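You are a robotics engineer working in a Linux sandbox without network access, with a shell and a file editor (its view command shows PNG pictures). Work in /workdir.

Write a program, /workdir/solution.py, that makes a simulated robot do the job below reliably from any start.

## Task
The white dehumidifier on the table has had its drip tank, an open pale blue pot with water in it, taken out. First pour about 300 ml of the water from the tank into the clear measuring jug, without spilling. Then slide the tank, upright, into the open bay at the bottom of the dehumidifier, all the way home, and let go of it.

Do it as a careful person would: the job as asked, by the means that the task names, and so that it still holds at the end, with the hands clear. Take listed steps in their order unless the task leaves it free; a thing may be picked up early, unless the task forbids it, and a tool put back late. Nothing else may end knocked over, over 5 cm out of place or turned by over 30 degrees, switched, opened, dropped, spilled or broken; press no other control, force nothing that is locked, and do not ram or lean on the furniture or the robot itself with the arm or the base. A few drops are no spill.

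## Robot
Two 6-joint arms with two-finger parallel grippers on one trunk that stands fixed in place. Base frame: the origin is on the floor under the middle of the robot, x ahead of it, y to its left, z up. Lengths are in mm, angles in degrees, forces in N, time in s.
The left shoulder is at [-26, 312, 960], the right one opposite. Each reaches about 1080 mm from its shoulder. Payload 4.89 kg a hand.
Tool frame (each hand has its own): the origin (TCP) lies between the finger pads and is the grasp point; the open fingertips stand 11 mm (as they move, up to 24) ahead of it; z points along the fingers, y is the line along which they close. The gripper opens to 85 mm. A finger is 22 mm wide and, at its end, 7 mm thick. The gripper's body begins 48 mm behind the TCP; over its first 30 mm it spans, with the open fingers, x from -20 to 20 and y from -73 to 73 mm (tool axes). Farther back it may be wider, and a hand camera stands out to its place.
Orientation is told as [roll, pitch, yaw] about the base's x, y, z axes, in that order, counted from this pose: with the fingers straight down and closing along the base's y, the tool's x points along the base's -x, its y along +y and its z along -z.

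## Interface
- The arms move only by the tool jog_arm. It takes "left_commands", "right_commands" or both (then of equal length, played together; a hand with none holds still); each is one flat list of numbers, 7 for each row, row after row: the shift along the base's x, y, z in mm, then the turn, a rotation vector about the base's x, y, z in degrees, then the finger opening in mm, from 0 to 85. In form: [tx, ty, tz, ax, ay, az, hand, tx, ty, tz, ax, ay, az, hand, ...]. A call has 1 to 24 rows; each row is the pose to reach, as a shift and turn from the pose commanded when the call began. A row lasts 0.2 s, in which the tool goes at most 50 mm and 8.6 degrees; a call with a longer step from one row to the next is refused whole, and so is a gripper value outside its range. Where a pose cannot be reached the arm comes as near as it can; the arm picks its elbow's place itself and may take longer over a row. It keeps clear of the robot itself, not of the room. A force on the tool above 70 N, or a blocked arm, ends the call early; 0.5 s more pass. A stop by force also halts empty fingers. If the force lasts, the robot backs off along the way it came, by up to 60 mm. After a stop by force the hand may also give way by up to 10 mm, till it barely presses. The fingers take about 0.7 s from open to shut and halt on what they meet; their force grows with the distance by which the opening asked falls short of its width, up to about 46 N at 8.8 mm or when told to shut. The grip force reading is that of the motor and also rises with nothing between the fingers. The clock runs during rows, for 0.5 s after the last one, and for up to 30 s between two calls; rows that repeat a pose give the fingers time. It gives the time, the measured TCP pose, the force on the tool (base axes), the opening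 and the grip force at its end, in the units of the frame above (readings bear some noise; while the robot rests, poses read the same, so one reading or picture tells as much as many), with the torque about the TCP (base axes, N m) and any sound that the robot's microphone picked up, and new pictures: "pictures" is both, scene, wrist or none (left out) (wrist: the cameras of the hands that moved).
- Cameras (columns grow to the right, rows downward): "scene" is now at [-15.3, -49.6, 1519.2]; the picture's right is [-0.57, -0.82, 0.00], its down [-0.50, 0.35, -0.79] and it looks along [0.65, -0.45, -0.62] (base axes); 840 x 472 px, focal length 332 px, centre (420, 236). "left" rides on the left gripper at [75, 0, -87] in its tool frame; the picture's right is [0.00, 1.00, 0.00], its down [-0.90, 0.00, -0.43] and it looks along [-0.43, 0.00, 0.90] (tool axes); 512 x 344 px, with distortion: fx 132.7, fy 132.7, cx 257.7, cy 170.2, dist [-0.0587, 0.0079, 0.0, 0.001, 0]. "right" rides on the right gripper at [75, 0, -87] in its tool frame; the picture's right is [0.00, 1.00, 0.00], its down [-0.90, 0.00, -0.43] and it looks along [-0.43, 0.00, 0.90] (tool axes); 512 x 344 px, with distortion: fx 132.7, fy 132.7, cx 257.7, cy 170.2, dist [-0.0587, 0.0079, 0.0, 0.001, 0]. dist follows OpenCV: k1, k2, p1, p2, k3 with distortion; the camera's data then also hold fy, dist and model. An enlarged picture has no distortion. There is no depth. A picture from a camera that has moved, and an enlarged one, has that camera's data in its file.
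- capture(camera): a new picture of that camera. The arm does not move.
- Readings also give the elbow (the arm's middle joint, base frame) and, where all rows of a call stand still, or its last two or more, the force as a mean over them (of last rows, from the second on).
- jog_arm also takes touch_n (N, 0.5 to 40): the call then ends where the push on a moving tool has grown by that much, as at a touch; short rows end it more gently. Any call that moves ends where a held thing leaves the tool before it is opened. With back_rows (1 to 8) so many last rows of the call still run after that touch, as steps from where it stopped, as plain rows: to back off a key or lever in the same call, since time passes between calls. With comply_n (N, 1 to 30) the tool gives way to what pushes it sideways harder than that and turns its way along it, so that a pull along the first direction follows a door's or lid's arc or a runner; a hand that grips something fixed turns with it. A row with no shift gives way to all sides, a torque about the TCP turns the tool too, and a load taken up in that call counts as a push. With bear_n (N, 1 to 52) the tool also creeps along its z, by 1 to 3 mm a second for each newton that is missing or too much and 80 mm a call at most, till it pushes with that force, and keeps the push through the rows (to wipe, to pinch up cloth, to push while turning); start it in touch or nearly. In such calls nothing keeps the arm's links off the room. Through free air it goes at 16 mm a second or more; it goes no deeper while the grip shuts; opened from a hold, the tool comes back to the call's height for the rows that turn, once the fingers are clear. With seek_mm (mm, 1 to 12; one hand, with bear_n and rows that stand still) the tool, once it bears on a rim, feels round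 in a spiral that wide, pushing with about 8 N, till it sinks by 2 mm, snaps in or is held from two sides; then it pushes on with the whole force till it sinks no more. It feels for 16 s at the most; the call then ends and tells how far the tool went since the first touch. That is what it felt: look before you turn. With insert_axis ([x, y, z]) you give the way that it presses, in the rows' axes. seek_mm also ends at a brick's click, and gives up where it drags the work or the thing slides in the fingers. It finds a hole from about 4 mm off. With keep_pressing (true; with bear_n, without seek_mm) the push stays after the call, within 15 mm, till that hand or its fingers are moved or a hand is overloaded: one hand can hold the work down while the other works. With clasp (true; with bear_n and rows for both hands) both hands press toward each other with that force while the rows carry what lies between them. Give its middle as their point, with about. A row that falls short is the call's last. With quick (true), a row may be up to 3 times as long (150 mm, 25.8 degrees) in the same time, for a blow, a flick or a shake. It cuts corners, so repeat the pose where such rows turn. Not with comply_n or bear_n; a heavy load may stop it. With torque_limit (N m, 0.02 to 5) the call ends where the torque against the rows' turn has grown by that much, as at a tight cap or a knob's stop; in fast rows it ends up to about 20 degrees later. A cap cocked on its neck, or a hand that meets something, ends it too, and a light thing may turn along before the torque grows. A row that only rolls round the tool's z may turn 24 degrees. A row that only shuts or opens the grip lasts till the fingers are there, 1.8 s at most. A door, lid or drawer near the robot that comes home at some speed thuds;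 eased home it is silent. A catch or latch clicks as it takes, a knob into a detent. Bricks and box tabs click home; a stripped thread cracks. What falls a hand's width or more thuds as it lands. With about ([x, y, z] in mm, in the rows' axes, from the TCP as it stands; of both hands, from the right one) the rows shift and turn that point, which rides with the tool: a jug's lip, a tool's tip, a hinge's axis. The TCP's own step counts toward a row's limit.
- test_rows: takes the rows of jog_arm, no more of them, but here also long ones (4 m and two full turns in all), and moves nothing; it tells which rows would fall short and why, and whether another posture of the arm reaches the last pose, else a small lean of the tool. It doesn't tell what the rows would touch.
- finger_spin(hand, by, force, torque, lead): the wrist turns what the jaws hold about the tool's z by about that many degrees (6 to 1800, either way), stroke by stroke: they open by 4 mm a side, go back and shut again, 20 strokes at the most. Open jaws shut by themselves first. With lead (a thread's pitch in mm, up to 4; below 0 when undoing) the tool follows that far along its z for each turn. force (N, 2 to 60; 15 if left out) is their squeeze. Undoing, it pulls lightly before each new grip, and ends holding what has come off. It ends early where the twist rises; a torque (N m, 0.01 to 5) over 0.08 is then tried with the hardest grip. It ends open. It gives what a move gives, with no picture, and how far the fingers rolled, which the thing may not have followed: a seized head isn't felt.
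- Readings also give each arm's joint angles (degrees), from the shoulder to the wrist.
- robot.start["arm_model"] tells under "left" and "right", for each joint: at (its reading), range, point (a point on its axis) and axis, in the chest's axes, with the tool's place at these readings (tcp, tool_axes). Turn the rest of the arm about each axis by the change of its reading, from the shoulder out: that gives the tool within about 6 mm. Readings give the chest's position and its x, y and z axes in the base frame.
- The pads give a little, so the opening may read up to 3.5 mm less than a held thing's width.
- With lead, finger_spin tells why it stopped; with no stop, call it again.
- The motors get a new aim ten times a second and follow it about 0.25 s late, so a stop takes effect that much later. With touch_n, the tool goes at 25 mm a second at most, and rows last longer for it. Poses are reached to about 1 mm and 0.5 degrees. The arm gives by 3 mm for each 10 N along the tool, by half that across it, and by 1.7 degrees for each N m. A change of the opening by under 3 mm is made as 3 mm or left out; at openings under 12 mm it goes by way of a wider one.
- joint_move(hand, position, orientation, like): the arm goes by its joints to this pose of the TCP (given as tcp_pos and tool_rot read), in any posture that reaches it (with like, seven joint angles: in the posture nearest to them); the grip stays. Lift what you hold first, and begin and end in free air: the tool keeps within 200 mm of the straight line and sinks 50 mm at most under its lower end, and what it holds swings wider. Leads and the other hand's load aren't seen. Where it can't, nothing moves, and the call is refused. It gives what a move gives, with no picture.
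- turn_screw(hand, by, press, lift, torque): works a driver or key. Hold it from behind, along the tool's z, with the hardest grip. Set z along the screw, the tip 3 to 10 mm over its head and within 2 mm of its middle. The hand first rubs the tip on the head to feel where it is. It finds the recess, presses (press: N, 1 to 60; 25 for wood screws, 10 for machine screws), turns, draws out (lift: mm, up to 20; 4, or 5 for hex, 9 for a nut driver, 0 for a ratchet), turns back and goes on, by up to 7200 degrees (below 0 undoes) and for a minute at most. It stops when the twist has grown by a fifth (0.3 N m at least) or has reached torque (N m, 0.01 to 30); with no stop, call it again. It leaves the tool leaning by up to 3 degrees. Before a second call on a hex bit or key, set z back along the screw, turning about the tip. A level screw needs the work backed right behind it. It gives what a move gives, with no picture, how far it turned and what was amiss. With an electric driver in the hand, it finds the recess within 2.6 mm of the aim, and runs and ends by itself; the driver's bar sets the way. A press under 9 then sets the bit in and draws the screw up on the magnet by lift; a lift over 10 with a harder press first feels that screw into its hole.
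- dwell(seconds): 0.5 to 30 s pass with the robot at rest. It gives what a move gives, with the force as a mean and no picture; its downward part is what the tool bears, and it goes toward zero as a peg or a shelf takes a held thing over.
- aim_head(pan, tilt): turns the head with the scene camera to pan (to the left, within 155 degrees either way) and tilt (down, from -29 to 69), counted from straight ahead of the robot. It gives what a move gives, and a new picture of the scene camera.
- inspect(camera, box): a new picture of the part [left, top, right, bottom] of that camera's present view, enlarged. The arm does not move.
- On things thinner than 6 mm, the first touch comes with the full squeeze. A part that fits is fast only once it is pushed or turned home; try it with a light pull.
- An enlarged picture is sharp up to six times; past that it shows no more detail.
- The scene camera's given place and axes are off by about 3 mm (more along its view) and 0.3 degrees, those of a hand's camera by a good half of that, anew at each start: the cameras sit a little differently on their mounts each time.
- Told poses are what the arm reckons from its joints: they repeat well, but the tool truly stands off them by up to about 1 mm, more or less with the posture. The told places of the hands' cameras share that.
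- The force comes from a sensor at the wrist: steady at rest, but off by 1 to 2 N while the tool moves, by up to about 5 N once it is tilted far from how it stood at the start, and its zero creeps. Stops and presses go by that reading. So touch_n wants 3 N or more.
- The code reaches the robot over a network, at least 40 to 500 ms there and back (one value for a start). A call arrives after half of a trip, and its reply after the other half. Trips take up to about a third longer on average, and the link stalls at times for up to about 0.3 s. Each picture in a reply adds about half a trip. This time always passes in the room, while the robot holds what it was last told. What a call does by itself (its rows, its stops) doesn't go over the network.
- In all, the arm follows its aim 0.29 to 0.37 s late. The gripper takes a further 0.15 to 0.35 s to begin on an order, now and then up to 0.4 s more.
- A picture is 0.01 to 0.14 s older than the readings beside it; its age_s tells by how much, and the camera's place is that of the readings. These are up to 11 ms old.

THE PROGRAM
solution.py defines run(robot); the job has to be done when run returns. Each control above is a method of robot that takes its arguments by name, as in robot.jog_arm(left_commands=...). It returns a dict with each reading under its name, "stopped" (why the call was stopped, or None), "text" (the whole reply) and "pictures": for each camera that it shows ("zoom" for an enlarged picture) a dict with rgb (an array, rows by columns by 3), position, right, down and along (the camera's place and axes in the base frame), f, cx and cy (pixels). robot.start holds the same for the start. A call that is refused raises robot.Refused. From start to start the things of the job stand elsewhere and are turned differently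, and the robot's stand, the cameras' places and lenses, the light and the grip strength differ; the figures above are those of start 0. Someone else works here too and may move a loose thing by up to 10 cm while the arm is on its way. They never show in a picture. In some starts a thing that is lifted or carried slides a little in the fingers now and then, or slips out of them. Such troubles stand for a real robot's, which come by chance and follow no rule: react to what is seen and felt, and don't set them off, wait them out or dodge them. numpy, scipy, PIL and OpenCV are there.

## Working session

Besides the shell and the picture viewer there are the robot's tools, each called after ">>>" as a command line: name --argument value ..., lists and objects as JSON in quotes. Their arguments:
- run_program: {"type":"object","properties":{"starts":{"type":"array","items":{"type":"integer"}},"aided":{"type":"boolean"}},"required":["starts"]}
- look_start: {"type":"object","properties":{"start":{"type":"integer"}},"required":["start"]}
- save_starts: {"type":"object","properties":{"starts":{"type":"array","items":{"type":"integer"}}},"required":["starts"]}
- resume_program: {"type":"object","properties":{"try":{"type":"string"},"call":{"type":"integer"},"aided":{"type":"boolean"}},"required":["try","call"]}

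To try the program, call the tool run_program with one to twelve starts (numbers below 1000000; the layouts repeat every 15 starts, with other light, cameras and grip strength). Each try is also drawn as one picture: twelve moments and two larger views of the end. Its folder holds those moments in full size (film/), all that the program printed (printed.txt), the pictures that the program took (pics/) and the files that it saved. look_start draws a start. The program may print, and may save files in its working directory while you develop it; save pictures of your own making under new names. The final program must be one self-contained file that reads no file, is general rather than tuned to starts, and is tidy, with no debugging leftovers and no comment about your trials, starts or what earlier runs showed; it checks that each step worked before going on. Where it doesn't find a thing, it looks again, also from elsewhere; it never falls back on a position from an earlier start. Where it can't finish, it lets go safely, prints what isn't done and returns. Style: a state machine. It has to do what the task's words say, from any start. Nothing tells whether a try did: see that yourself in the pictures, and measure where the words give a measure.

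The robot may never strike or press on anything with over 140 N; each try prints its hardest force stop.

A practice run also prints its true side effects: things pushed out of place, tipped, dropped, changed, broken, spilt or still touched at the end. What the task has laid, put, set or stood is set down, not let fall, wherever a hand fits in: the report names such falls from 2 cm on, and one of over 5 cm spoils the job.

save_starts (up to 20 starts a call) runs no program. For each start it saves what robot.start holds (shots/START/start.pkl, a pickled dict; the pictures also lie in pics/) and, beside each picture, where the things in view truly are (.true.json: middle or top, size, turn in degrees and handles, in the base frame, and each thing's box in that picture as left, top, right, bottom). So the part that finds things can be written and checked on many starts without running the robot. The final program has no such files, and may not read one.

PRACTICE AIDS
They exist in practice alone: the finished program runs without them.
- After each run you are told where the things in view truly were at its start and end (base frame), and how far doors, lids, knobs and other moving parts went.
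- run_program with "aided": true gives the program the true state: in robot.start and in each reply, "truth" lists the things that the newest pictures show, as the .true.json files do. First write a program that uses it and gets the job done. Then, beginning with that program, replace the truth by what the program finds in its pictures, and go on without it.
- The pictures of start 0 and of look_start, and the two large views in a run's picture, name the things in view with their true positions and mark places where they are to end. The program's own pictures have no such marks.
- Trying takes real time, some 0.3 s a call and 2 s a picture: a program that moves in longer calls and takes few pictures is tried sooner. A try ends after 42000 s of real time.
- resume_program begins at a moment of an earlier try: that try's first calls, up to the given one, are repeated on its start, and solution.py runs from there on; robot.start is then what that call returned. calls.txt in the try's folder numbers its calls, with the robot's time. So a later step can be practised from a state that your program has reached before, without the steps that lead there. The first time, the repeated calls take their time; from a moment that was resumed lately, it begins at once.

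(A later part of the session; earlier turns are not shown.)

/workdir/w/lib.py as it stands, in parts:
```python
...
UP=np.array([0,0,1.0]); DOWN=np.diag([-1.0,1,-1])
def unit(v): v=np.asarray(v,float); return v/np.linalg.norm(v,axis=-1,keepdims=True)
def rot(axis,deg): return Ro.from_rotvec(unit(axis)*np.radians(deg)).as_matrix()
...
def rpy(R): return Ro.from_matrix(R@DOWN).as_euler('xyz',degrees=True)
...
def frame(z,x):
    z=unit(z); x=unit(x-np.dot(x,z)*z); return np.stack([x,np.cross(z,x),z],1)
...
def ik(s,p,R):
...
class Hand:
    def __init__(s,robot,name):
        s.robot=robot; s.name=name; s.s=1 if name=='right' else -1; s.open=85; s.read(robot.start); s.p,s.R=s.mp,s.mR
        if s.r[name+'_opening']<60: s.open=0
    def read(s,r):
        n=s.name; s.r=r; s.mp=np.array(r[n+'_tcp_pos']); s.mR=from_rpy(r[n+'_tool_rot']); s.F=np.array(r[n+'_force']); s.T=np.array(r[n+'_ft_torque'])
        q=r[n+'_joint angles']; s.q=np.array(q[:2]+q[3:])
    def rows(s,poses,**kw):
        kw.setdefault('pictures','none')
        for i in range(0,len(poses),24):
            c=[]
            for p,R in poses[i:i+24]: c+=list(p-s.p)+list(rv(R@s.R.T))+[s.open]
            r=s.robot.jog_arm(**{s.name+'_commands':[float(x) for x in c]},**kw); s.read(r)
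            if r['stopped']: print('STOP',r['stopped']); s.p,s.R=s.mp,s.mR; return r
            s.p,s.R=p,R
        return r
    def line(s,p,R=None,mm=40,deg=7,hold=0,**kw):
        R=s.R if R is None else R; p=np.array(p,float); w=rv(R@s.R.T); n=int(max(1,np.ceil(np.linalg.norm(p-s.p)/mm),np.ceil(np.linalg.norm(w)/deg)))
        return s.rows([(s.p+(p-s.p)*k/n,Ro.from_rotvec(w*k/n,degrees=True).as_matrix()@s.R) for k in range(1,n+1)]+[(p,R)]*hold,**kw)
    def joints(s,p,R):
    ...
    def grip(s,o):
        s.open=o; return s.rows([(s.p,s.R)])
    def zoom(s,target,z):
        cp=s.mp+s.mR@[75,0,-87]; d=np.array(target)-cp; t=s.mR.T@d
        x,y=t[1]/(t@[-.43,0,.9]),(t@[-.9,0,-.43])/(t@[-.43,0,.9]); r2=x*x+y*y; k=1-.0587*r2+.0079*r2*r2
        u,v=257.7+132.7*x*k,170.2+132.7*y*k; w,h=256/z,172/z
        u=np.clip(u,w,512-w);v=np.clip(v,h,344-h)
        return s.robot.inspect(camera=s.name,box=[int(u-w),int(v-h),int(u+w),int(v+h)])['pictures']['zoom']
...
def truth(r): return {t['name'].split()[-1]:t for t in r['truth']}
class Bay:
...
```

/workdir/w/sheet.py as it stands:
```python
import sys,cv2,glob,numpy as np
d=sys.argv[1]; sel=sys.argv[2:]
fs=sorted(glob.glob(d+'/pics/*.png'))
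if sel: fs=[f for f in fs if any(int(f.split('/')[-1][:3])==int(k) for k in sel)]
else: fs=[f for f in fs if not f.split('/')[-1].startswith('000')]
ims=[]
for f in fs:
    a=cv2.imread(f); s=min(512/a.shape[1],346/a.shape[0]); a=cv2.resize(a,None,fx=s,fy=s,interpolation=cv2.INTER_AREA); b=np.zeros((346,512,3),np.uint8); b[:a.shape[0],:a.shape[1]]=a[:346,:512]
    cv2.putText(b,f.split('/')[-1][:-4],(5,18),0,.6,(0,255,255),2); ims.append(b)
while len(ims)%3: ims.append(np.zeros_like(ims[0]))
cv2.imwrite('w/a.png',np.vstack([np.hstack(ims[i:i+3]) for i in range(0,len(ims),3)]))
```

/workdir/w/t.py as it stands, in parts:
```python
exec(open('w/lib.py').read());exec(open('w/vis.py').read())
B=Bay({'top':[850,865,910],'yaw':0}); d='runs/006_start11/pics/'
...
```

View /workdir/w/a.png

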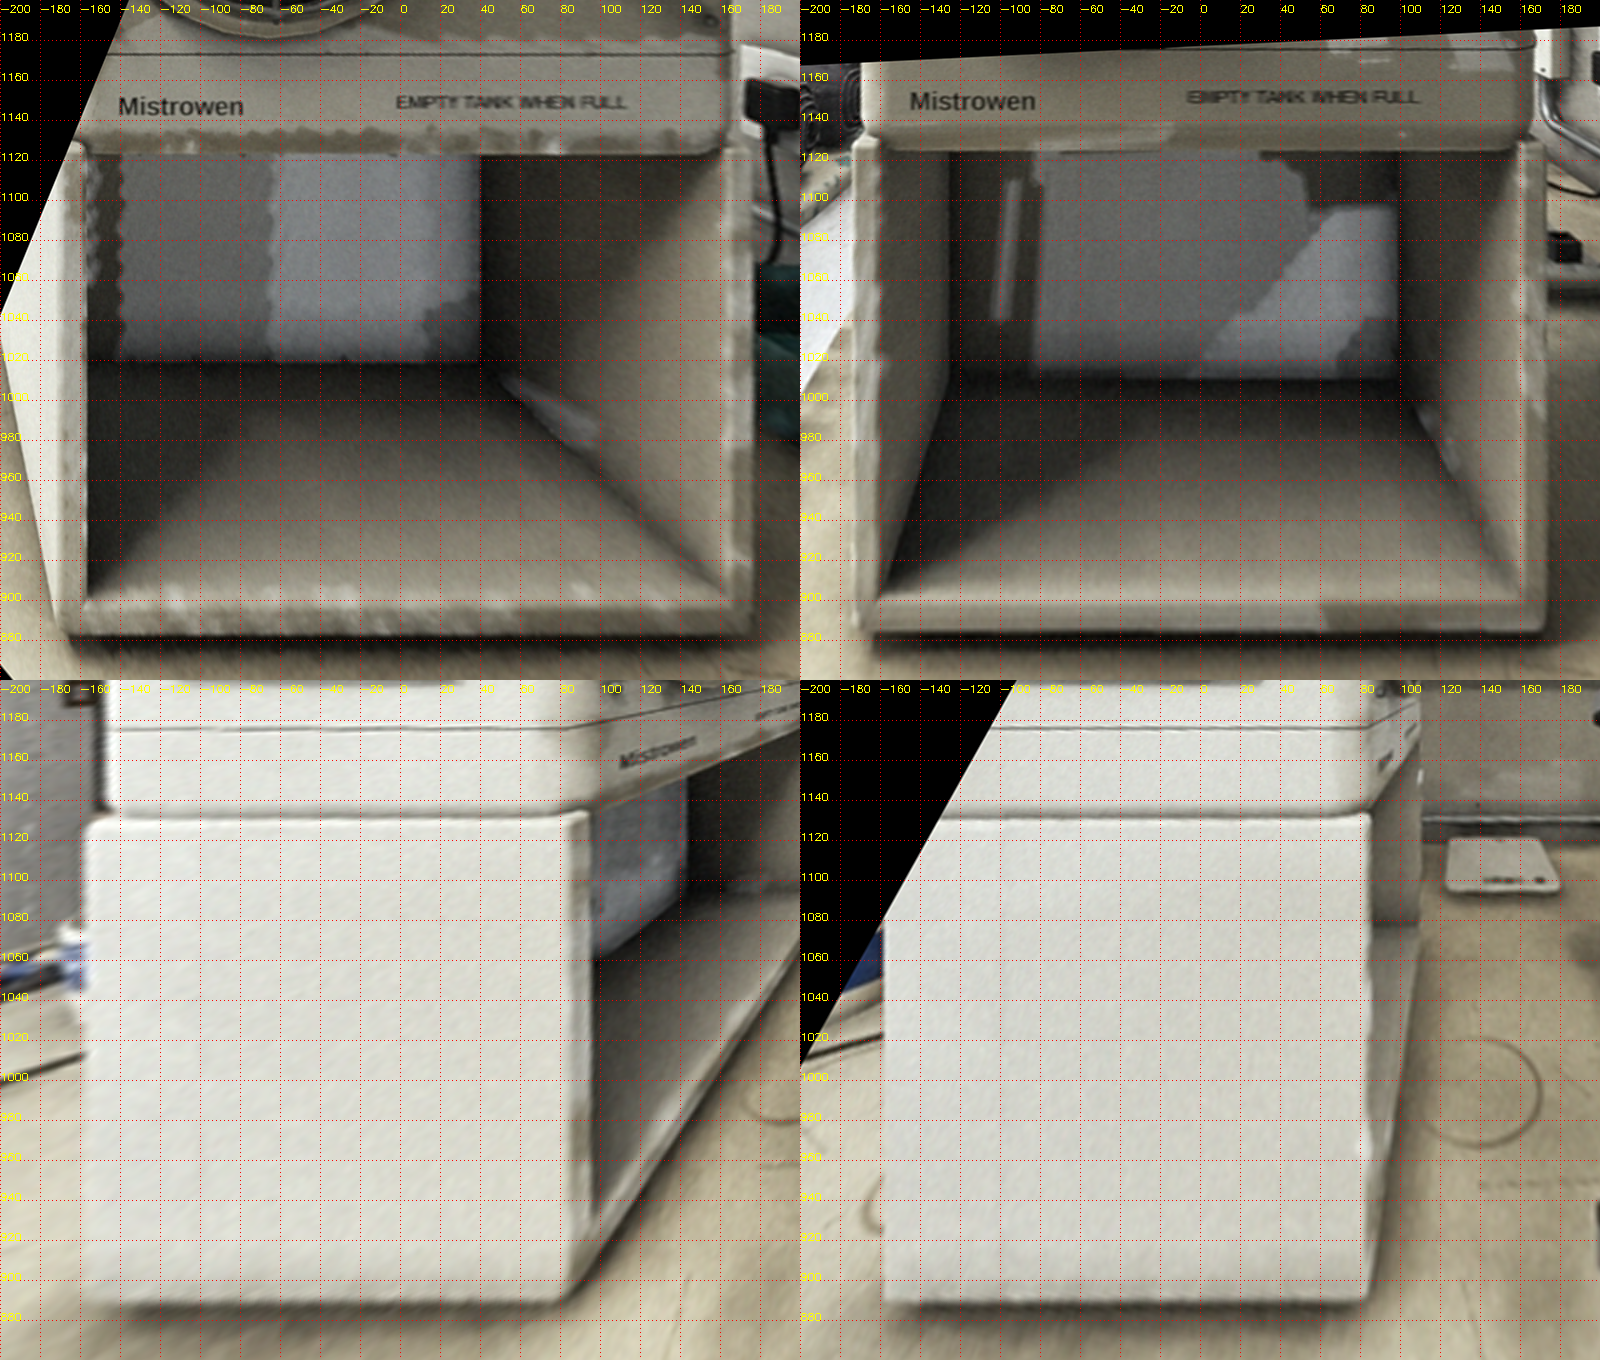

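```bash
cd /workdir; python3 - <<'E'
s=open('w/lib.py').read()
s=s.replace("""            if r['stopped']: print('STOP',r['stopped']); s.p,s.R=s.mp,s.mR; return r
            s.p,s.R=p,R
""","""            s.p,s.R=s.mp,s.mR
            extra={k:v for k,v in r.items() if not k.startswith(('left_','right_','chest','head','truth','pictures','text','time','stopped')) and 'allow a turn' not in k}
            if extra: print('EXTRA',extra)
            if r['stopped']: print('STOP',r['stopped']); return r
""")
s=s.replace("""    def zoom(""","""    def dwell(s,t,tag=''):
        r=s.robot.dwell(seconds=t); s.read(r); k=truth(r).get('tank',{}) if 'truth' in r else {}
        print(tag,'t',r['time'],'p',s.mp,rpy(s.mR),'F',s.F,'T',s.T,'o',r[s.name+'_opening'],r[s.name+'_grip_force'],k.get('centre'),k.get('tilt'),{a:b for a,b in k.items() if a not in('name','centre','size','yaw','tilt','foot_top_z','box')}); return r
    def zoom(""")
open('w/lib.py','w').write(s)
E
cat > w/e2.py <<'E'
def run(robot):
    T=truth(robot.start); B=Bay(T['bay']); print(T)
    h=Hand(robot,'left'); c=np.array(T['tank']['centre']); c[2]=1040
    n=unit([-1,0.0,0]); t=np.cross(UP,n)
    h.dwell(1,'start')
    R=frame(-UP-0.07*n,t)
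    if not [q for q in ik(-1,c+n*73+[0,0,100],R) if q[4]>0 and abs(q[5])<150]: R=frame(-UP-0.07*n,-t)
    h.open=45
    h.joints(c+n*78+[0,0,130],R)
    robot.capture(camera='left'); h.zoom(c,2); 
    h.dwell(1,'above')
    h.line(c+n*71+[0,0,-30],mm=25)
    h.dwell(1,'down')
    h.grip(0); h.dwell(1,'shut'); robot.capture(camera='left')
    p=h.mp.copy()
    for dz in (3,8,15,25,40):
        h.line(p+[0,0,dz],mm=5); robot.capture(camera='left'); h.dwell(1,'lift%d'%dz)
    for i in range(8): h.dwell(5,'wait')
    robot.capture(camera='left'); print(h.r['text'])
    robot.inspect(camera='scene',box=[400,120,540,240])
E
cat w/lib.py w/e2.py > solution.py
```

```text
(no output)
```

>>> run_program --starts '[11]' --aided true

```text
start 11: the program ran to its end; ended at 87 s after 35 calls; force stops 0; side effects: dehum tank is still touched; picture: runs/007_start11/film.png
truly, at the start (base frame, mm): dehumidifier tank middle [884.0, 510.0, 960.0], turned 14.0 degrees; measuring jug middle [721.0, 170.0, 952.0], turned 111.0 degrees; dehumidifier bay top [850.0, 865.0, 910.0], turned 0.0 degrees
truly, at the end (base frame, mm): dehumidifier tank middle [884.0, 508.0, 1001.0], turned 13.0 degrees; measuring jug middle [721.0, 170.0, 952.0], turned 111.0 degrees; dehumidifier bay top [850.0, 865.0, 910.0], turned 0.0 degrees; lint roller middle [940.0, 360.0, 906.0], turned 0.0 degrees; dehumidifier fan middle [780.0, 775.0, 1270.0], turned to -0.0 degrees (shut 0.0, open 360.0); dehumidifier dial middle [940.0, 769.0, 1245.0], turned to 0.0 degrees (shut 0.0, open 120.0); detergent bottle cap middle [1160.0, 270.0, 1068.0], turned -90.0 degrees; dehumidifier middle [850.0, 900.0, 1130.0], turned 0.0 degrees; detergent bottle middle [1160.0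, 270.0, 977.0], turned -90.0 degrees
truly, parts that move: dehumidifier fan turns from 0 (shut) to 360 (open) degrees: -0 at the start, -0 to -0 on the way, -0 at the end; dehumidifier dial turns from 0 (shut) to 120 (open) degrees: 0 at the start, 0 to 0 on the way, 0 at the end; laundry scale tare button slides from 0 (shut) to 2 (open) mm: -0 at the start, -0 to -0 on the way, -0 at the end
12.6  509.3 1010. ] [-3.2  0.2 89.9] F [-0.4 -0.4 -5.7] T [0.05 0.37 0.02] o 2.7 44.5 [883.0, 509.0, 960.0] 0 {}
lift8 t 26.8 p [ 813.5  509.6 1019.9] [-3.8 -0.2 89.9] F [ 0.1  0.3 -5.8] T [-0.05  0.45  0.  ] o 2.7 44.6 [885.0, 509.0, 971.0] 1 {}
lift15 t 30.7 p [ 813.1  509.7 1024.8] [-3.8 -0.2 89.9] F [ 0.1  0.5 -6.8] T [-0.07  0.45 -0.01] o 2.7 44.7 [884.0, 509.0, 976.0] 1 {}
lift25 t 34.8 p [ 812.8  508.9 1035.1] [-3.8 -0.2 89.9] F [ 0.2  0.4 -6.3] T [-0.06  0.47  0.  ] o 2.7 44.4 [884.0, 508.0, 986.0] 1 {}
lift40 t 38.9 p [ 812.2  509.  1050.4] [-3.8 -0.2 89.9] F [ 0.3 -0.1 -6.5] T [ 0.02  0.49 -0.01] o 2.7 44.2 [884.0, 508.0, 1001.0] 1 {}
wait t 44.8 p [ 812.2  509.  1050.4] [-3.8 -0.2 89.9] F [-0.1  0.1 -6.8] T [-0.02  0.42 -0.01] o 2.7 44.7 [884.0, 508.0, 1001.0] 1 {}
wait t 50.8 p [ 812.2  509.  1050.4] [-3.8 -0.2 89.9] F [ 0.3 -0.1 -6.6] T [ 0.01  0.48 -0.01] o 2.7 44.9 [884.0, 508.0, 1001.0] 1 {}
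wait t 56.7 p [ 812.2  509.  1050.4] [-3.8 -0.2 89.9] F [ 0.4 -0.1 -6.8] T [0.01 0.49 0.  ] o 2.7 44.7 [884.0, 508.0, 1001.0] 1 {}
wait t 62.5 p [ 812.2  509.  1050.4] [-3.8 -0.2 89.9] F [ 0.2 -0.1 -6.7] T [ 0.02  0.47 -0.01] o 2.7 44.0 [884.0, 508.0, 1001.0] 1 {}
wait t 68.4 p [ 812.2  509.  1050.4] [-3.8 -0.2 89.9] F [ 0.4 -0.3 -7. ] T [ 0.04  0.49 -0.01] o 2.7 44.7 [884.0, 508.0, 1001.0] 1 {}
wait t 74.3 p [ 812.2  509.  1050.4] [-3.8 -0.2 89.9] F [ 0.2 -0.1 -6.9] T [ 0.01  0.47 -0.01] o 2.7 44.3 [884.0, 508.0, 1001.0] 1 {}
wait t 80.2 p [ 812.2  509.  1050.4] [-3.8 -0.2 89.9] F [ 0.2 -0.2 -7.1] T [ 0.02  0.47 -0.01] o 2.7 44.2 [884.0, 508.0, 1001.0] 1 {}
wait t 86.1 p [ 812.2  509.  1050.4] [-3.8 -0.2 89.9] F [ 0.2 -0.1 -6.8] T [ 0.01  0.48 -0.01] o 2.7 45.0 [884.0, 508.0, 1001.0] 1 {}
time: 86.1
left_tcp_pos: [812.2, 509.0, 1050.4]
left_tool_rot: [-3.8, -0.2, 89.9]
left_force: [0.2, -0.1, -6.8]
left_mean force: [0.25, 0.03, -6.77]
left_ft_torque: [0.01, 0.48, -0.01]
left_opening: 2.7
left_grip_force: 45.0
left_joint angles: [-17.2, 34.1, 0.0, 59.8, 97.6, 89.0, 72.7]
left_elbow: [288.8, 483.9, 1312.1]
right_tcp_pos: [386.9, 34.1, 1235.7]
right_tool_rot: [0.0, 0.0, -0.1]
right_force: [0.1, -0.3, 0.1]
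right_mean force: [0.36, -0.38, 0.03]
right_ft_torque: [0.03, 0.02, -0.02]
right_opening: 85.1
right_grip_force: 0.1
right_joint angles: [40.4, 8.6, 0.0, 67.0, 75.6, 90.0, 40.4]
right_elbow: [103.9, -374.0, 1380.0]
chest position: [0.2, 0.1, 960.0]
chest axes: [[1.0, 0.0, -0.0002], [0.0, 1.0, -0.0001], [0.0002, 0.0001, 1.0]]
head pan, tilt: [35.6, 36.1]
```

```bash
cd /workdir; head -12 runs/007_start11/printed.txt | cut -c1-260; python3 w/sheet.py runs/007_start11
```

```text
{'tank': {'name': 'dehumidifier tank', 'centre': [884.0, 510.0, 960.0], 'size': [150.0, 146.0, 160.0], 'yaw': 14.0, 'tilt': 0, 'foot_top_z': [880.0, 1040.0]}, 'jug': {'name': 'measuring jug', 'centre': [721.0, 170.0, 952.0], 'size': [173.0, 120.0, 145.0], 'yaw
start t 1.7 p [ 368.   422.8 1303.6] [0. 0. 0.] F [-0.1  0.   0.3] T [-0.01 -0.01  0.  ] o 85.1 0.0 [884.0, 510.0, 960.0] 0 {}
joints [-17.55  34.77  41.11  79.7   88.79  72.49] [-17.7  34.8  40.9  79.4  88.6  72.3] [-0.2  1.1  0.8]
above t 9.3 p [ 805.7  511.1 1170.8] [-3.9  0.2 89.9] F [0.5 0.  0. ] T [0.   0.07 0.  ] o 45.2 0.1 [884.0, 510.0, 960.0] 0 {}
down t 13.6 p [ 812.7  509.6 1010. ] [-3.9  0.2 89.9] F [-0.1  0.3  0.7] T [-0.04 -0.01  0.  ] o 45.2 0.2 [884.0, 510.0, 960.0] 0 {}
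shut t 18.4 p [ 812.6  509.3 1010.1] [-3.3  0.  89.9] F [0.  1.9 2.7] T [ 0.04  0.46 -0.01] o 2.7 44.1 [884.0, 509.0, 960.0] 0 {}
lift3 t 22.8 p [ 812.6  509.3 1010. ] [-3.2  0.2 89.9] F [-0.4 -0.4 -5.7] T [0.05 0.37 0.02] o 2.7 44.5 [883.0, 509.0, 960.0] 0 {}
lift8 t 26.8 p [ 813.5  509.6 1019.9] [-3.8 -0.2 89.9] F [ 0.1  0.3 -5.8] T [-0.05  0.45  0.  ] o 2.7 44.6 [885.0, 509.0, 971.0] 1 {}
lift15 t 30.7 p [ 813.1  509.7 1024.8] [-3.8 -0.2 89.9] F [ 0.1  0.5 -6.8] T [-0.07  0.45 -0.01] o 2.7 44.7 [884.0, 509.0, 976.0] 1 {}
lift25 t 34.8 p [ 812.8  508.9 1035.1] [-3.8 -0.2 89.9] F [ 0.2  0.4 -6.3] T [-0.06  0.47  0.  ] o 2.7 44.4 [884.0, 508.0, 986.0] 1 {}
lift40 t 38.9 p [ 812.2  509.  1050.4] [-3.8 -0.2 89.9] F [ 0.3 -0.1 -6.5] T [ 0.02  0.49 -0.01] o 2.7 44.2 [884.0, 508.0, 1001.0] 1 {}
wait t 44.8 p [ 812.2  509.  1050.4] [-3.8 -0.2 89.9] F [-0.1  0.1 -6.8] T [-0.02  0.42 -0.01] o 2.7 44.7 [884.0, 508.0, 1001.0] 1 {}
```

View /workdir/w/a.png

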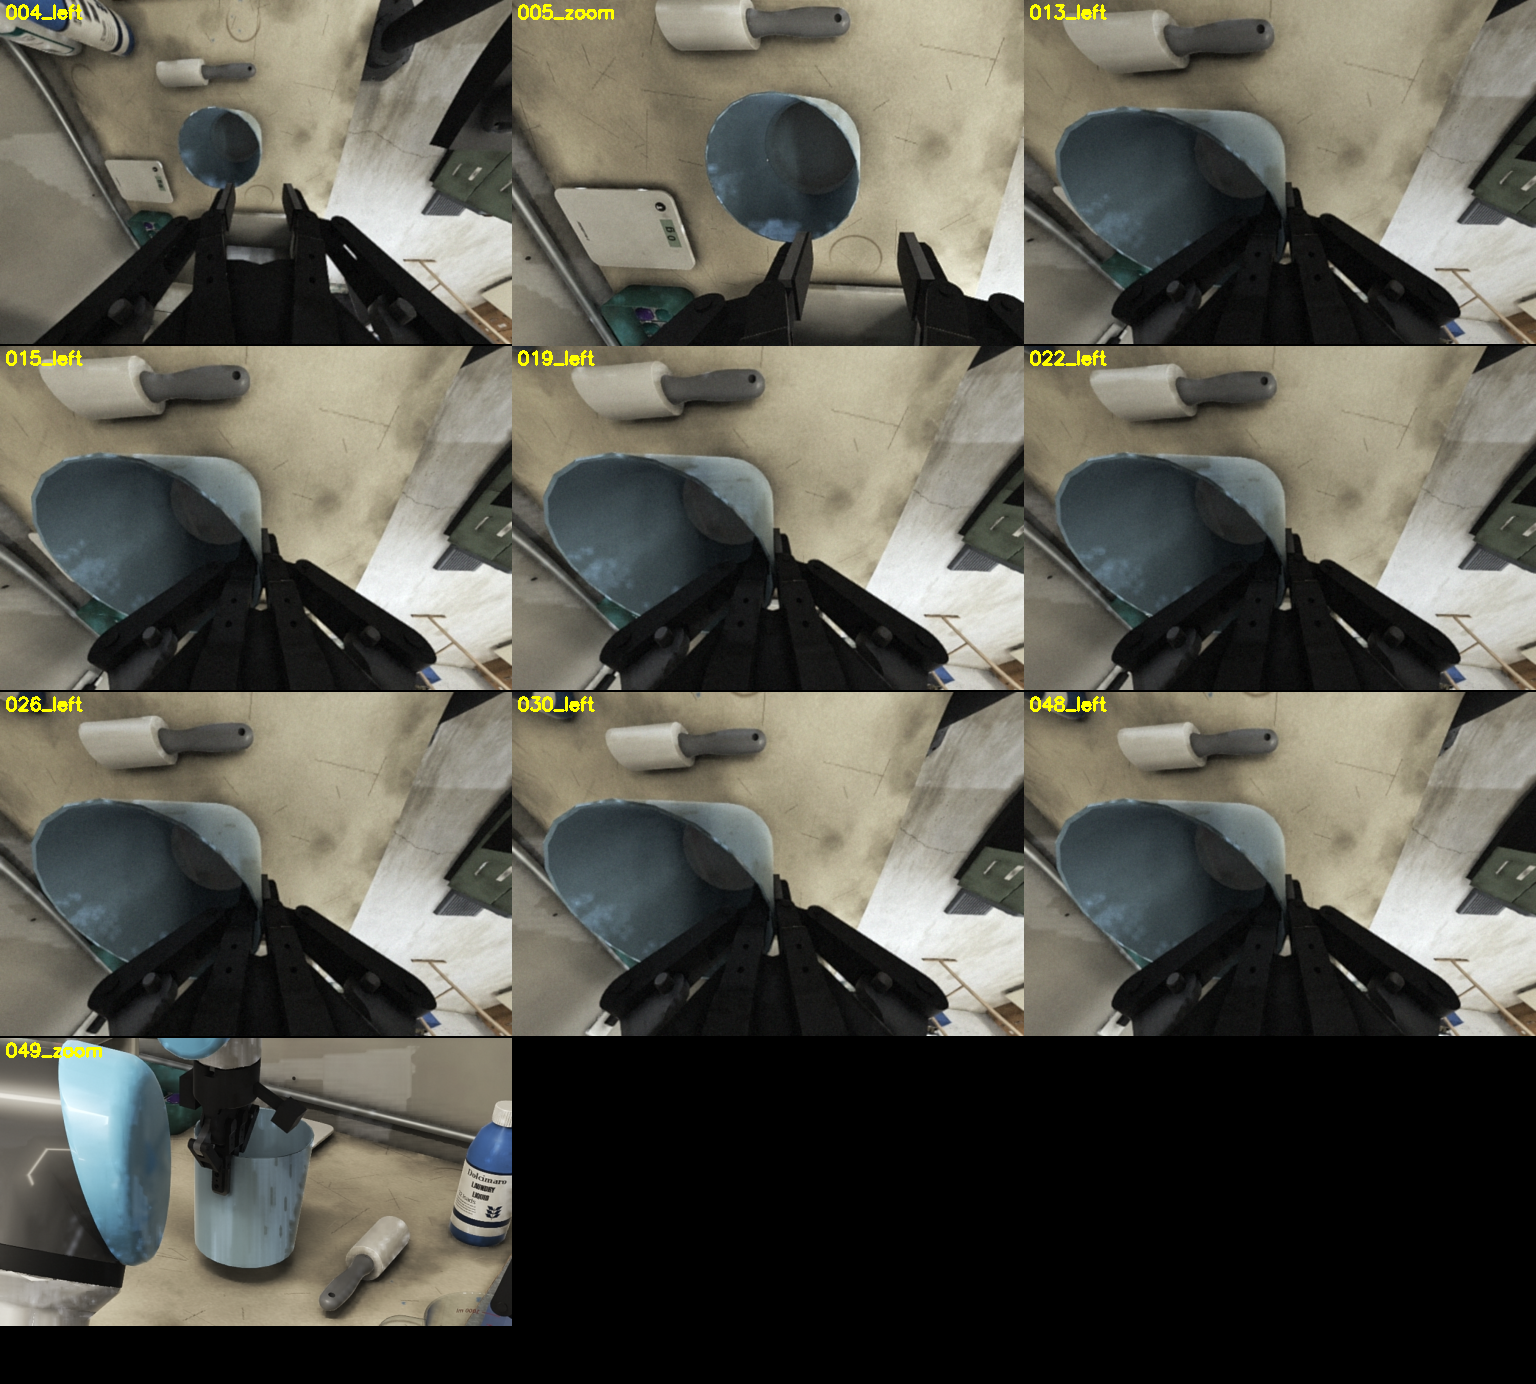

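```bash
cd /workdir; python3 - <<'E'
s=open('w/lib.py').read()
s=s.replace("""'F',s.F,'T',s.T,""","""'F',s.F,'M',r.get(s.name+'_mean force'),'T',s.T,""")
open('w/lib.py','w').write(s)
E
cat > w/e3.py <<'E'
def run(robot):
    T=truth(robot.start); B=Bay(T['bay']); 
    h=Hand(robot,'left'); c=np.array(T['tank']['centre']); c[2]=1040
    j=np.array(T['jug']['centre']); j[2]=1025
    n=unit([-1,0.0,0]); t=np.cross(UP,n)
    for k in range(4): h.dwell(2,'start')
    R=frame(-UP,-t)
    h.joints(j+[0,0,150]-R[:,0]*75,R); h.line(j+[0,0,150]-R[:,0]*75,R)
    robot.capture(camera='left'); h.zoom(j,2); h.zoom(j,3)
    h.line(c+[0,0,150]-R[:,0]*75,R); h.zoom(c,2); h.zoom(c,3)
    R=frame(-UP-0.07*n,-t)
    h.open=45
    h.line(c+n*78+[0,0,130],R)
    h.dwell(2,'above');h.dwell(2,'above')
    h.line(c+n*71+[0,0,-30],mm=25)
    h.grip(0); h.dwell(1,'shut')
    G=h.mR.T@(c-h.mp); GR=h.mR.T@np.stack([-n,np.cross(UP,-n),UP],1)   # tank frame in tool: x toward lip
    def tool(cen,K): Rt=K@GR.T; return cen-Rt@G,Rt
    def K_(az,tilt): return rot(UP,az)@rot([0,1,0],tilt)
    h.line(h.mp+[0,0,70],mm=15); h.dwell(2,'lift'); h.dwell(2,'lift')
    az=-180
    d=rot(UP,az)@[1,0,0]; Q=j-60*d
    def pose(th):
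        K=K_(az,th); w=np.radians(th+4); a=d*np.sin(w)+UP*np.cos(w); m=d*np.cos(w)-UP*np.sin(w)
        s=np.interp(th,[0,50],[90,48]); cl=np.interp(th,[0,50],[40,15])
        L=Q+s*a-cl*m
        return tool(L-75*K[:,0],K)
    p,R=pose(0); c1=p+R@G; c0=h.mp+h.mR@G
    for k in (1,):
        h.rows([tool(c0+(c1-c0)*k/40+UP*30*np.sin(k/40*np.pi),K_(az*k/40,0)) for k in range(1,41)])
    h.dwell(2,'near'); robot.capture(camera='left')
    h.rows([pose(th) for th in range(2,51,2)]); h.dwell(2,'50'); robot.capture(camera='left'); h.dwell(2,'50')
    th=50
    for th2 in range(54,76,2):
        h.rows([pose(x) for x in np.arange(th+.5,th2+.1,.5)],pictures='both'); th=th2
        h.dwell(2,str(th)); h.dwell(2,str(th)); 
    robot.inspect(camera='scene',box=[480,160,680,310])
    h.rows([pose(x) for x in np.linspace(th,50,12)]); h.dwell(2,'50');h.dwell(2,'50');h.dwell(2,'50')
    h.zoom(j,3)
    h.rows([pose(x) for x in np.linspace(50,0,20)]); h.dwell(2,'0');h.dwell(2,'0');h.dwell(2,'0')
    robot.inspect(camera='scene',box=[500,210,620,310])
E
cat w/lib.py w/e3.py > solution.py
```

```text
(no output)
```

>>> run_program --starts '[11]' --aided true

```text
start 11: the program crashed; ended at 50 s after 23 calls; force stops 0; side effects: dehum tank is still touched; picture: runs/008_start11/film.png
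truly, at the start (base frame, mm): dehumidifier tank middle [884.0, 510.0, 960.0], turned 14.0 degrees; measuring jug middle [721.0, 170.0, 952.0], turned 111.0 degrees; dehumidifier bay top [850.0, 865.0, 910.0], turned 0.0 degrees
truly, at the end (base frame, mm): dehumidifier tank middle [888.0, 365.0, 1063.0], turned -61.0 degrees; measuring jug middle [721.0, 170.0, 952.0], turned 111.0 degrees; dehumidifier bay top [850.0, 865.0, 910.0], turned 0.0 degrees; lint roller middle [940.0, 360.0, 906.0], turned 0.0 degrees; detergent bottle cap middle [1160.0, 270.0, 1068.0], turned -90.0 degrees; detergent bottle middle [1160.0, 270.0, 977.0], turned -90.0 degrees; dehumidifier fan middle [780.0, 775.0, 1270.0], turned to -0.0 degrees (shut 0.0, open 360.0); stain spray trigger middle [1283.0, 270.0, 1105.0], turned to -0.0 degrees (shut 0.0, open 20.0)
truly, parts that move: dehumidifier dial turns from 0 (shut) to 120 (open) degrees: 0 at the start, 0 to 0 on the way, 0 at the end; stain spray trigger turns from 0 (shut) to 20 (open) degrees: -0 at the start, -0 to -0 on the way, -0 at the end; dehumidifier fan turns from 0 (shut) to 360 (open) degrees: -0 at the start, -0 to -0 on the way, -0 at the end
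 5.6 p [ 368.   422.8 1303.6] [0. 0. 0.] F [ 0.2  0.3 -0.1] M [0.05, 0.14, 0.03] T [-0.04  0.03  0.  ] o 85.1 0.1 [884.0, 510.0, 960.0] 0 {}
start t 8.5 p [ 368.   422.8 1303.6] [0. 0. 0.] F [ 0.2  0.2 -0.2] M [0.04, 0.14, 0.04] T [-0.04  0.02  0.  ] o 85.1 0.1 [884.0, 510.0, 960.0] 0 {}
start t 11.4 p [ 368.   422.8 1303.6] [0. 0. 0.] F [0.3 0.3 0.1] M [0.04, 0.15, 0.03] T [-0.04  0.04  0.  ] o 85.1 0.0 [884.0, 510.0, 960.0] 0 {}
joints [ 15.7   35.82  37.51  73.34  90.   -74.3 ] [ 15.7  36.   37.3  73.1  90.  -74.2] [ 0.8 -0.1 -0.9]
EXTRA {'left hand out of reach, approached as far as the arm can': 'row 8 (row 8: joint 3 at its end (1 is at the shoulder); short by 26.0 mm and 0.0 degrees)'}
above t 27.7 p [ 806.3  510.  1170.1] [  3.9  -0.2 -89.8] F [ 0.4 -0.4 -0.2] M [0.26, 0.09, -0.01] T [0.06 0.07 0.01] o 45.2 0.0 [884.0, 510.0, 960.0] 0 {}
above t 30.6 p [ 806.3  510.  1170.1] [  3.9  -0.2 -89.8] F [ 0.2 -0.3  0.1] M [0.3, 0.08, -0.01] T [0.05 0.03 0.01] o 45.2 0.1 [884.0, 510.0, 960.0] 0 {}
shut t 36.7 p [ 812.8  510.  1010.7] [  3.2  -0.2 -89.8] F [0.6 0.3 0.8] M [0.39, 0.24, 0.39] T [-0.11  0.52  0.02] o 2.7 44.6 [884.0, 509.0, 960.0] 0 {}
lift t 41.7 p [ 812.5  509.9 1079.8] [  4.   -0.3 -89.9] F [ 0.3 -0.3 -6.2] M [0.06, -0.11, -6.22] T [0.05 0.48 0.01] o 2.7 44.6 [884.0, 509.0, 1031.0] 1 {}
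lift t 44.6 p [ 812.5  509.9 1079.8] [  4.   -0.3 -89.9] F [-0.2  0.  -6.2] M [0.04, -0.1, -6.28] T [0.01 0.41 0.  ] o 2.7 44.7 [884.0, 509.0, 1031.0] 1 {}
EXTRA {'left hand out of reach, approached as far as the arm can': 'row 18 (row 18: joint 6 at its end (1 is at the shoulder); short by 9.0 mm and 7.0 degrees)'}
Traceback (most recent call last):
  File "solution.py", line 120, in run
    h.rows([tool(c0+(c1-c0)*k/40+UP*30*np.sin(k/40*np.pi),K_(az*k/40,0)) for k in range(1,41)])
    ~~~~~~^^^^^^^^^^^^^^^^^^^^^^^^^^^^^^^^^^^^^^^^^^^^^^^^^^^^^^^^^^^^^^^^^^^^^^^^^^^^^^^^^^^^^
  File "solution.py", line 46, in rows
    r=s.robot.jog_arm(**{s.name+'_commands':[float(x) for x in c]},**kw); s.read(r)
Refused: row 1 steps farther than a row can; nothing moved
```

```bash
cd /workdir; sed -i 's/az=-180/az=180/; s/h.line(c+\[0,0,150\]-R\[:,0\]\*75,R)/h.line(c+[-40,0,130]-R[:,0]*75,R)/' w/e3.py; cat w/lib.py w/e3.py > solution.py
```

```text
(no output)
```

>>> run_program --starts '[11]' --aided true

```text
start 11: the program crashed; ended at 50 s after 23 calls; force stops 0; side effects: dehum tank is still touched; picture: runs/009_start11/film.png
truly, at the start (base frame, mm): dehumidifier tank middle [884.0, 510.0, 960.0], turned 14.0 degrees; measuring jug middle [721.0, 170.0, 952.0], turned 111.0 degrees; dehumidifier bay top [850.0, 865.0, 910.0], turned 0.0 degrees
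truly, at the end (base frame, mm): dehumidifier tank middle [886.0, 353.0, 1064.0], turned 96.0 degrees; measuring jug middle [721.0, 170.0, 952.0], turned 111.0 degrees; dehumidifier bay top [850.0, 865.0, 910.0], turned 0.0 degrees; lint roller middle [940.0, 360.0, 906.0], turned 0.0 degrees; detergent bottle cap middle [1160.0, 270.0, 1068.0], turned -90.0 degrees; detergent bottle middle [1160.0, 270.0, 977.0], turned -90.0 degrees; hand towel middle [1000.0, 1.0, 894.0], its own corners [[861.0, -193.0, 893.0], [1123.0, -195.0, 893.0], [1133.0, 187.0, 893.0], [870.0, 190.0, 894.0]], 100% lying open; tea towel middle [1001.0, 3.0, 891.0], its own corners [[858.0, -174.0, 891.0], [1114.0, -179.0, 891.0], [1131.0, 164.0, 891.0], [875.0, 170.0, 891.0]], 100% lying open; pressing board middle [1000.0, 0.0, 885.0], turned 0.0 degrees; stain spray trigger middle [1283.0, 270.0, 1105.0], turned to -0.0 degrees (shut 0.0, open 20.0)
truly, parts that move: dehumidifier dial turns from 0 (shut) to 120 (open) degrees: 0 at the start, 0 to 0 on the way, 0 at the end; stain spray trigger turns from 0 (shut) to 20 (open) degrees: -0 at the start, -0 to -0 on the way, -0 at the end
start t 2.7 p [ 368.   422.8 1303.6] [0. 0. 0.] F [0.1 0.4 0.2] M [0.05, 0.13, 0.02] T [-0.06  0.01  0.  ] o 85.1 0.0 [884.0, 510.0, 960.0] 0 {}
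start t 5.6 p [ 368.   422.8 1303.6] [0. 0. 0.] F [ 0.2  0.3 -0.1] M [0.05, 0.14, 0.03] T [-0.04  0.03  0.  ] o 85.1 0.1 [884.0, 510.0, 960.0] 0 {}
start t 8.5 p [ 368.   422.8 1303.6] [0. 0. 0.] F [ 0.2  0.2 -0.2] M [0.04, 0.14, 0.04] T [-0.04  0.02  0.  ] o 85.1 0.1 [884.0, 510.0, 960.0] 0 {}
start t 11.4 p [ 368.   422.8 1303.6] [0. 0. 0.] F [0.3 0.3 0.1] M [0.04, 0.15, 0.03] T [-0.04  0.04  0.  ] o 85.1 0.0 [884.0, 510.0, 960.0] 0 {}
joints [ 15.7   35.82  37.51  73.34  90.   -74.3 ] [ 15.7  35.9  37.3  73.   90.  -74.5] [-0.3 -0.2 -0.3]
above t 27.7 p [ 806.   509.3 1170.6] [  3.8   0.1 -89.8] F [ 0.3  0.2 -0.2] M [0.27, 0.17, -0.05] T [-0.03  0.05  0.01] o 45.2 0.1 [884.0, 510.0, 960.0] 0 {}
above t 30.6 p [ 806.   509.3 1170.6] [  3.8   0.1 -89.8] F [ 0.3 -0.2  0. ] M [0.31, 0.16, -0.05] T [0.02 0.05 0.01] o 45.2 0.1 [884.0, 510.0, 960.0] 0 {}
shut t 36.7 p [ 812.9  509.9 1010. ] [  3.2   0.1 -89.8] F [0.5 0.1 0.5] M [0.48, 0.34, 0.34] T [-0.11  0.42  0.01] o 2.7 44.5 [884.0, 509.0, 960.0] 0 {}
lift t 41.6 p [ 812.9  510.1 1079.8] [  3.7  -0.1 -89.8] F [ 0.2  0.1 -6.6] M [0.33, 0.09, -6.52] T [-0.01  0.46 -0.01] o 2.7 44.3 [884.0, 509.0, 1031.0] 1 {}
lift t 44.6 p [ 812.8  510.1 1079.8] [  3.7  -0.1 -89.8] F [ 0.3  0.1 -6.4] M [0.34, 0.11, -6.6] T [-0.01  0.49  0.  ] o 2.7 44.5 [884.0, 509.0, 1031.0] 1 {}
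EXTRA {'left hand out of reach, approached as far as the arm can': 'row 19 (row 19: joint 3 at its end (1 is at the shoulder); short by 7.0 mm and 2.0 degrees)'}
Traceback (most recent call last):
  File "solution.py", line 120, in run
    h.rows([tool(c0+(c1-c0)*k/40+UP*30*np.sin(k/40*np.pi),K_(az*k/40,0)) for k in range(1,41)])
    ~~~~~~^^^^^^^^^^^^^^^^^^^^^^^^^^^^^^^^^^^^^^^^^^^^^^^^^^^^^^^^^^^^^^^^^^^^^^^^^^^^^^^^^^^^^
  File "solution.py", line 46, in rows
    r=s.robot.jog_arm(**{s.name+'_commands':[float(x) for x in c]},**kw); s.read(r)
Refused: row 1 steps farther than a row can; nothing moved
```

```bash
cd /workdir; cat >> w/lib.py <<'E'
def grasp(c,psi,tau,sig=1,depth=25,taper=4):
    t=rot(UP,psi)@[1,0,0]; n=sig*np.cross(t,UP); wdown=unit(-UP-n*np.tan(np.radians(taper))); a=np.radians(tau)
    R=frame(t*np.sin(a)+wdown*np.cos(a),t*np.cos(a)-wdown*np.sin(a))
    return c+n*73+wdown*depth,R,t,n
def best(s,p,R):
    q=[q for q in ik(s,p,R) if q[4]>0 and q[1]>-60]
    return np.round(q[0]) if q else None
E
cat > w/e4.py <<'E'
def run(robot):
    T=truth(robot.start); B=Bay(T['bay']); 
    h=Hand(robot,'left'); 
    for tau,depth in ((20,27),(32,22),(45,16)):
        r=robot.capture(camera='scene'); c=np.array(truth(r)['tank']['centre']); c[2]=1040
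        p,R,t,n=grasp(c,45,tau,1,depth)
        h.open=40
        h.joints(p+[0,0,80],R); h.line(p+[0,0,60],R); h.dwell(2,'TAU %d above'%tau); h.line(p,R,mm=20); h.dwell(1,'down')
        h.grip(0); h.dwell(1,'shut'); robot.capture(camera='left')
        K0=np.stack([t,np.cross(UP,t),UP],1)
        G=h.mR.T@(c-h.mp); GR=h.mR.T@K0
        def tool(cen,K): Rt=K@GR.T; return cen-Rt@G,Rt
        c1=c+[-60,-40,90]
        h.line(*tool(c+[0,0,40],K0),mm=10); h.dwell(2,'lift'); robot.capture(camera='left')
        h.line(*tool(c1,K0),mm=15); h.dwell(2,'lift')
        for lam in (90,45):
            l=-n*np.cos(np.radians(lam))+t*np.sin(np.radians(lam)); ax=np.cross(UP,l)
            P=[tool(c1,rot(ax,a)@K0) for a in range(0,51,3)]
            print(best(-1,*P[0]),best(-1,*P[-1]))
            h.rows(P[1:]); h.dwell(2,'tilt lam %d'%lam); h.dwell(8,'tilt'); robot.capture(camera='left')
            h.rows(P[::-1][1:]); h.dwell(2,'back'); h.dwell(2,'back'); h.dwell(4,'back')
        robot.capture(camera='left')
        h.line(*tool(c+[0,0,20],K0),mm=15); h.line(*tool(c,K0),mm=4); h.grip(40); h.line(p+[0,0,80],R,mm=20); h.dwell(2,'free'); h.dwell(2,'free')
E
cat w/lib.py w/e4.py > solution.py; cat > w/t.py <<'E'
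exec(open('w/lib.py').read())
c=np.array([884,510,1040.])
for tau in (20,32,45):
    p,R,t,n=grasp(c,45,tau); print(best(-1,p,R),best(-1,p+[0,0,80],R))
E
python3 w/t.py
```

```text
[  -7.   50.   41.  106.  105. -145.] [  -7.   52.   27.   93.  105. -145.]
[  -5.   46.   54.  124.  113. -146.] [  -5.   45.   45.  114.  113. -146.]
[  -3.   46.   64.  144.  120. -150.] [  -3.   42.   57.  135.  120. -150.]
```

>>> run_program --starts '[11]' --aided true

```text
start 11: the program crashed; ended at 44 s after 19 calls; force stops 0; side effects: dehum tank is still touched; picture: runs/010_start11/film.png
truly, at the start (base frame, mm): dehumidifier tank middle [884.0, 510.0, 960.0], turned 14.0 degrees; measuring jug middle [721.0, 170.0, 952.0], turned 111.0 degrees; dehumidifier bay top [850.0, 865.0, 910.0], turned 0.0 degrees
truly, at the end (base frame, mm): dehumidifier tank middle [804.0, 448.0, 1056.0], turned 9.0 degrees; measuring jug middle [721.0, 170.0, 952.0], turned 111.0 degrees; lint roller middle [940.0, 360.0, 906.0], turned 0.0 degrees; detergent bottle cap middle [1160.0, 270.0, 1068.0], turned -90.0 degrees; detergent bottle middle [1160.0, 270.0, 977.0], turned -90.0 degrees; dehumidifier dial middle [940.0, 769.0, 1245.0], turned to 0.0 degrees (shut 0.0, open 120.0); dehumidifier fan middle [780.0, 775.0, 1270.0], turned to -0.0 degrees (shut 0.0, open 360.0); stain spray trigger middle [1283.0, 270.0, 1105.0], turned to -0.0 degrees (shut 0.0, open 20.0)
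truly, parts that move: dehumidifier dial turns from 0 (shut) to 120 (open) degrees: 0 at the start, 0 to 0 on the way, 0 at the end; dehumidifier fan turns from 0 (shut) to 360 (open) degrees: -0 at the start, -0 to -0 on the way, -0 at the end; stain spray trigger turns from 0 (shut) to 20 (open) degrees: -0 at the start, -0 to -0 on the way, -0 at the end; laundry scale tare button slides from 0 (shut) to 2 (open) mm: -0 at the start, -0 to -0 on the way, -0 at the end
joints [  -7.24   51.92   27.22   92.93  105.15 -144.79] [  -7.2   51.9   27.1   92.8  105.4 -144.8] [-0.59  0.09  0.63]
TAU 20 above t 9.4 p [ 934.6  459.9 1072.7] [  -4.    20.  -136.3] F [-0.1 -0.9 -0.5] M [-0.41, -0.72, -0.65] T [ 0.06 -0.01  0.  ] o 39.9 0.1 [884.0, 510.0, 960.0] 0 {}
down t 13.0 p [ 934.4  459.7 1012.7] [  -3.9   20.  -136.3] F [-0.7 -0.6 -0.3] M [-0.75, -0.61, -0.33] T [ 0.03 -0.1  -0.02] o 39.9 0.1 [884.0, 510.0, 960.0] 0 {}
shut t 16.8 p [ 934.6  459.5 1012.6] [  -3.1   19.8 -136. ] F [-0.9 -0.6 -0.4] M [-1.21, -0.79, -0.44] T [-0.44 -0.35 -0.03] o 6.1 48.1 [885.0, 510.0, 960.0] 0 {}
lift t 22.4 p [ 934.9  459.7 1052.5] [  -4.1   20.1 -136.3] F [-1.1 -0.7 -6.9] M [-0.97, -0.54, -7.03] T [-0.27 -0.47 -0.05] o 6.1 48.0 [885.0, 511.0, 1001.0] 1 {}
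lift t 28.1 p [ 875.1  419.7 1102.8] [  -3.5   19.8 -136.1] F [-0.2 -0.3 -7.2] M [-0.48, -0.35, -7.21] T [-0.3  -0.35 -0.03] o 6.1 48.6 [825.0, 470.0, 1051.0] 1 {}
[  -5.   39.   49.  101.  105. -142.] None
EXTRA {'left hand out of reach, approached as far as the arm can': 'row 10 (row 10: joint 3 at its end (1 is at the shoulder); short by 3.0 mm and 5.0 degrees)'}
tilt lam 90 t 34.2 p [ 867.2  410.8 1105.5] [  -1.8   -4.5 -135.9] F [ 0.5  0.1 -6.1] M [0.44, 0.24, -5.91] T [-0.2  -0.34  0.01] o 5.7 48.1 [804.0, 448.0, 1056.0] 23 {}
tilt t 43.1 p [ 867.2  410.8 1105.5] [  -1.8   -4.5 -135.9] F [ 0.6  0.  -6. ] M [0.44, 0.25, -5.86] T [-0.18 -0.33  0.01] o 5.7 47.3 [804.0, 448.0, 1056.0] 23 {}
Traceback (most recent call last):
  File "solution.py", line 118, in run
    h.rows(P[::-1][1:]); h.dwell(2,'back'); h.dwell(2,'back'); h.dwell(4,'back')
    ~~~~~~^^^^^^^^^^^^^
  File "solution.py", line 46, in rows
    r=s.robot.jog_arm(**{s.name+'_commands':[float(x) for x in c]},**kw); s.read(r)
Refused: row 1 steps farther than a row can; nothing moved
```

```bash
cd /workdir; sed -i 's/c1=c+\[-60,-40,90\]/c1=c+[-240,-80,90]/' w/e4.py; cat w/lib.py w/e4.py > solution.py
```

```text
(no output)
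```

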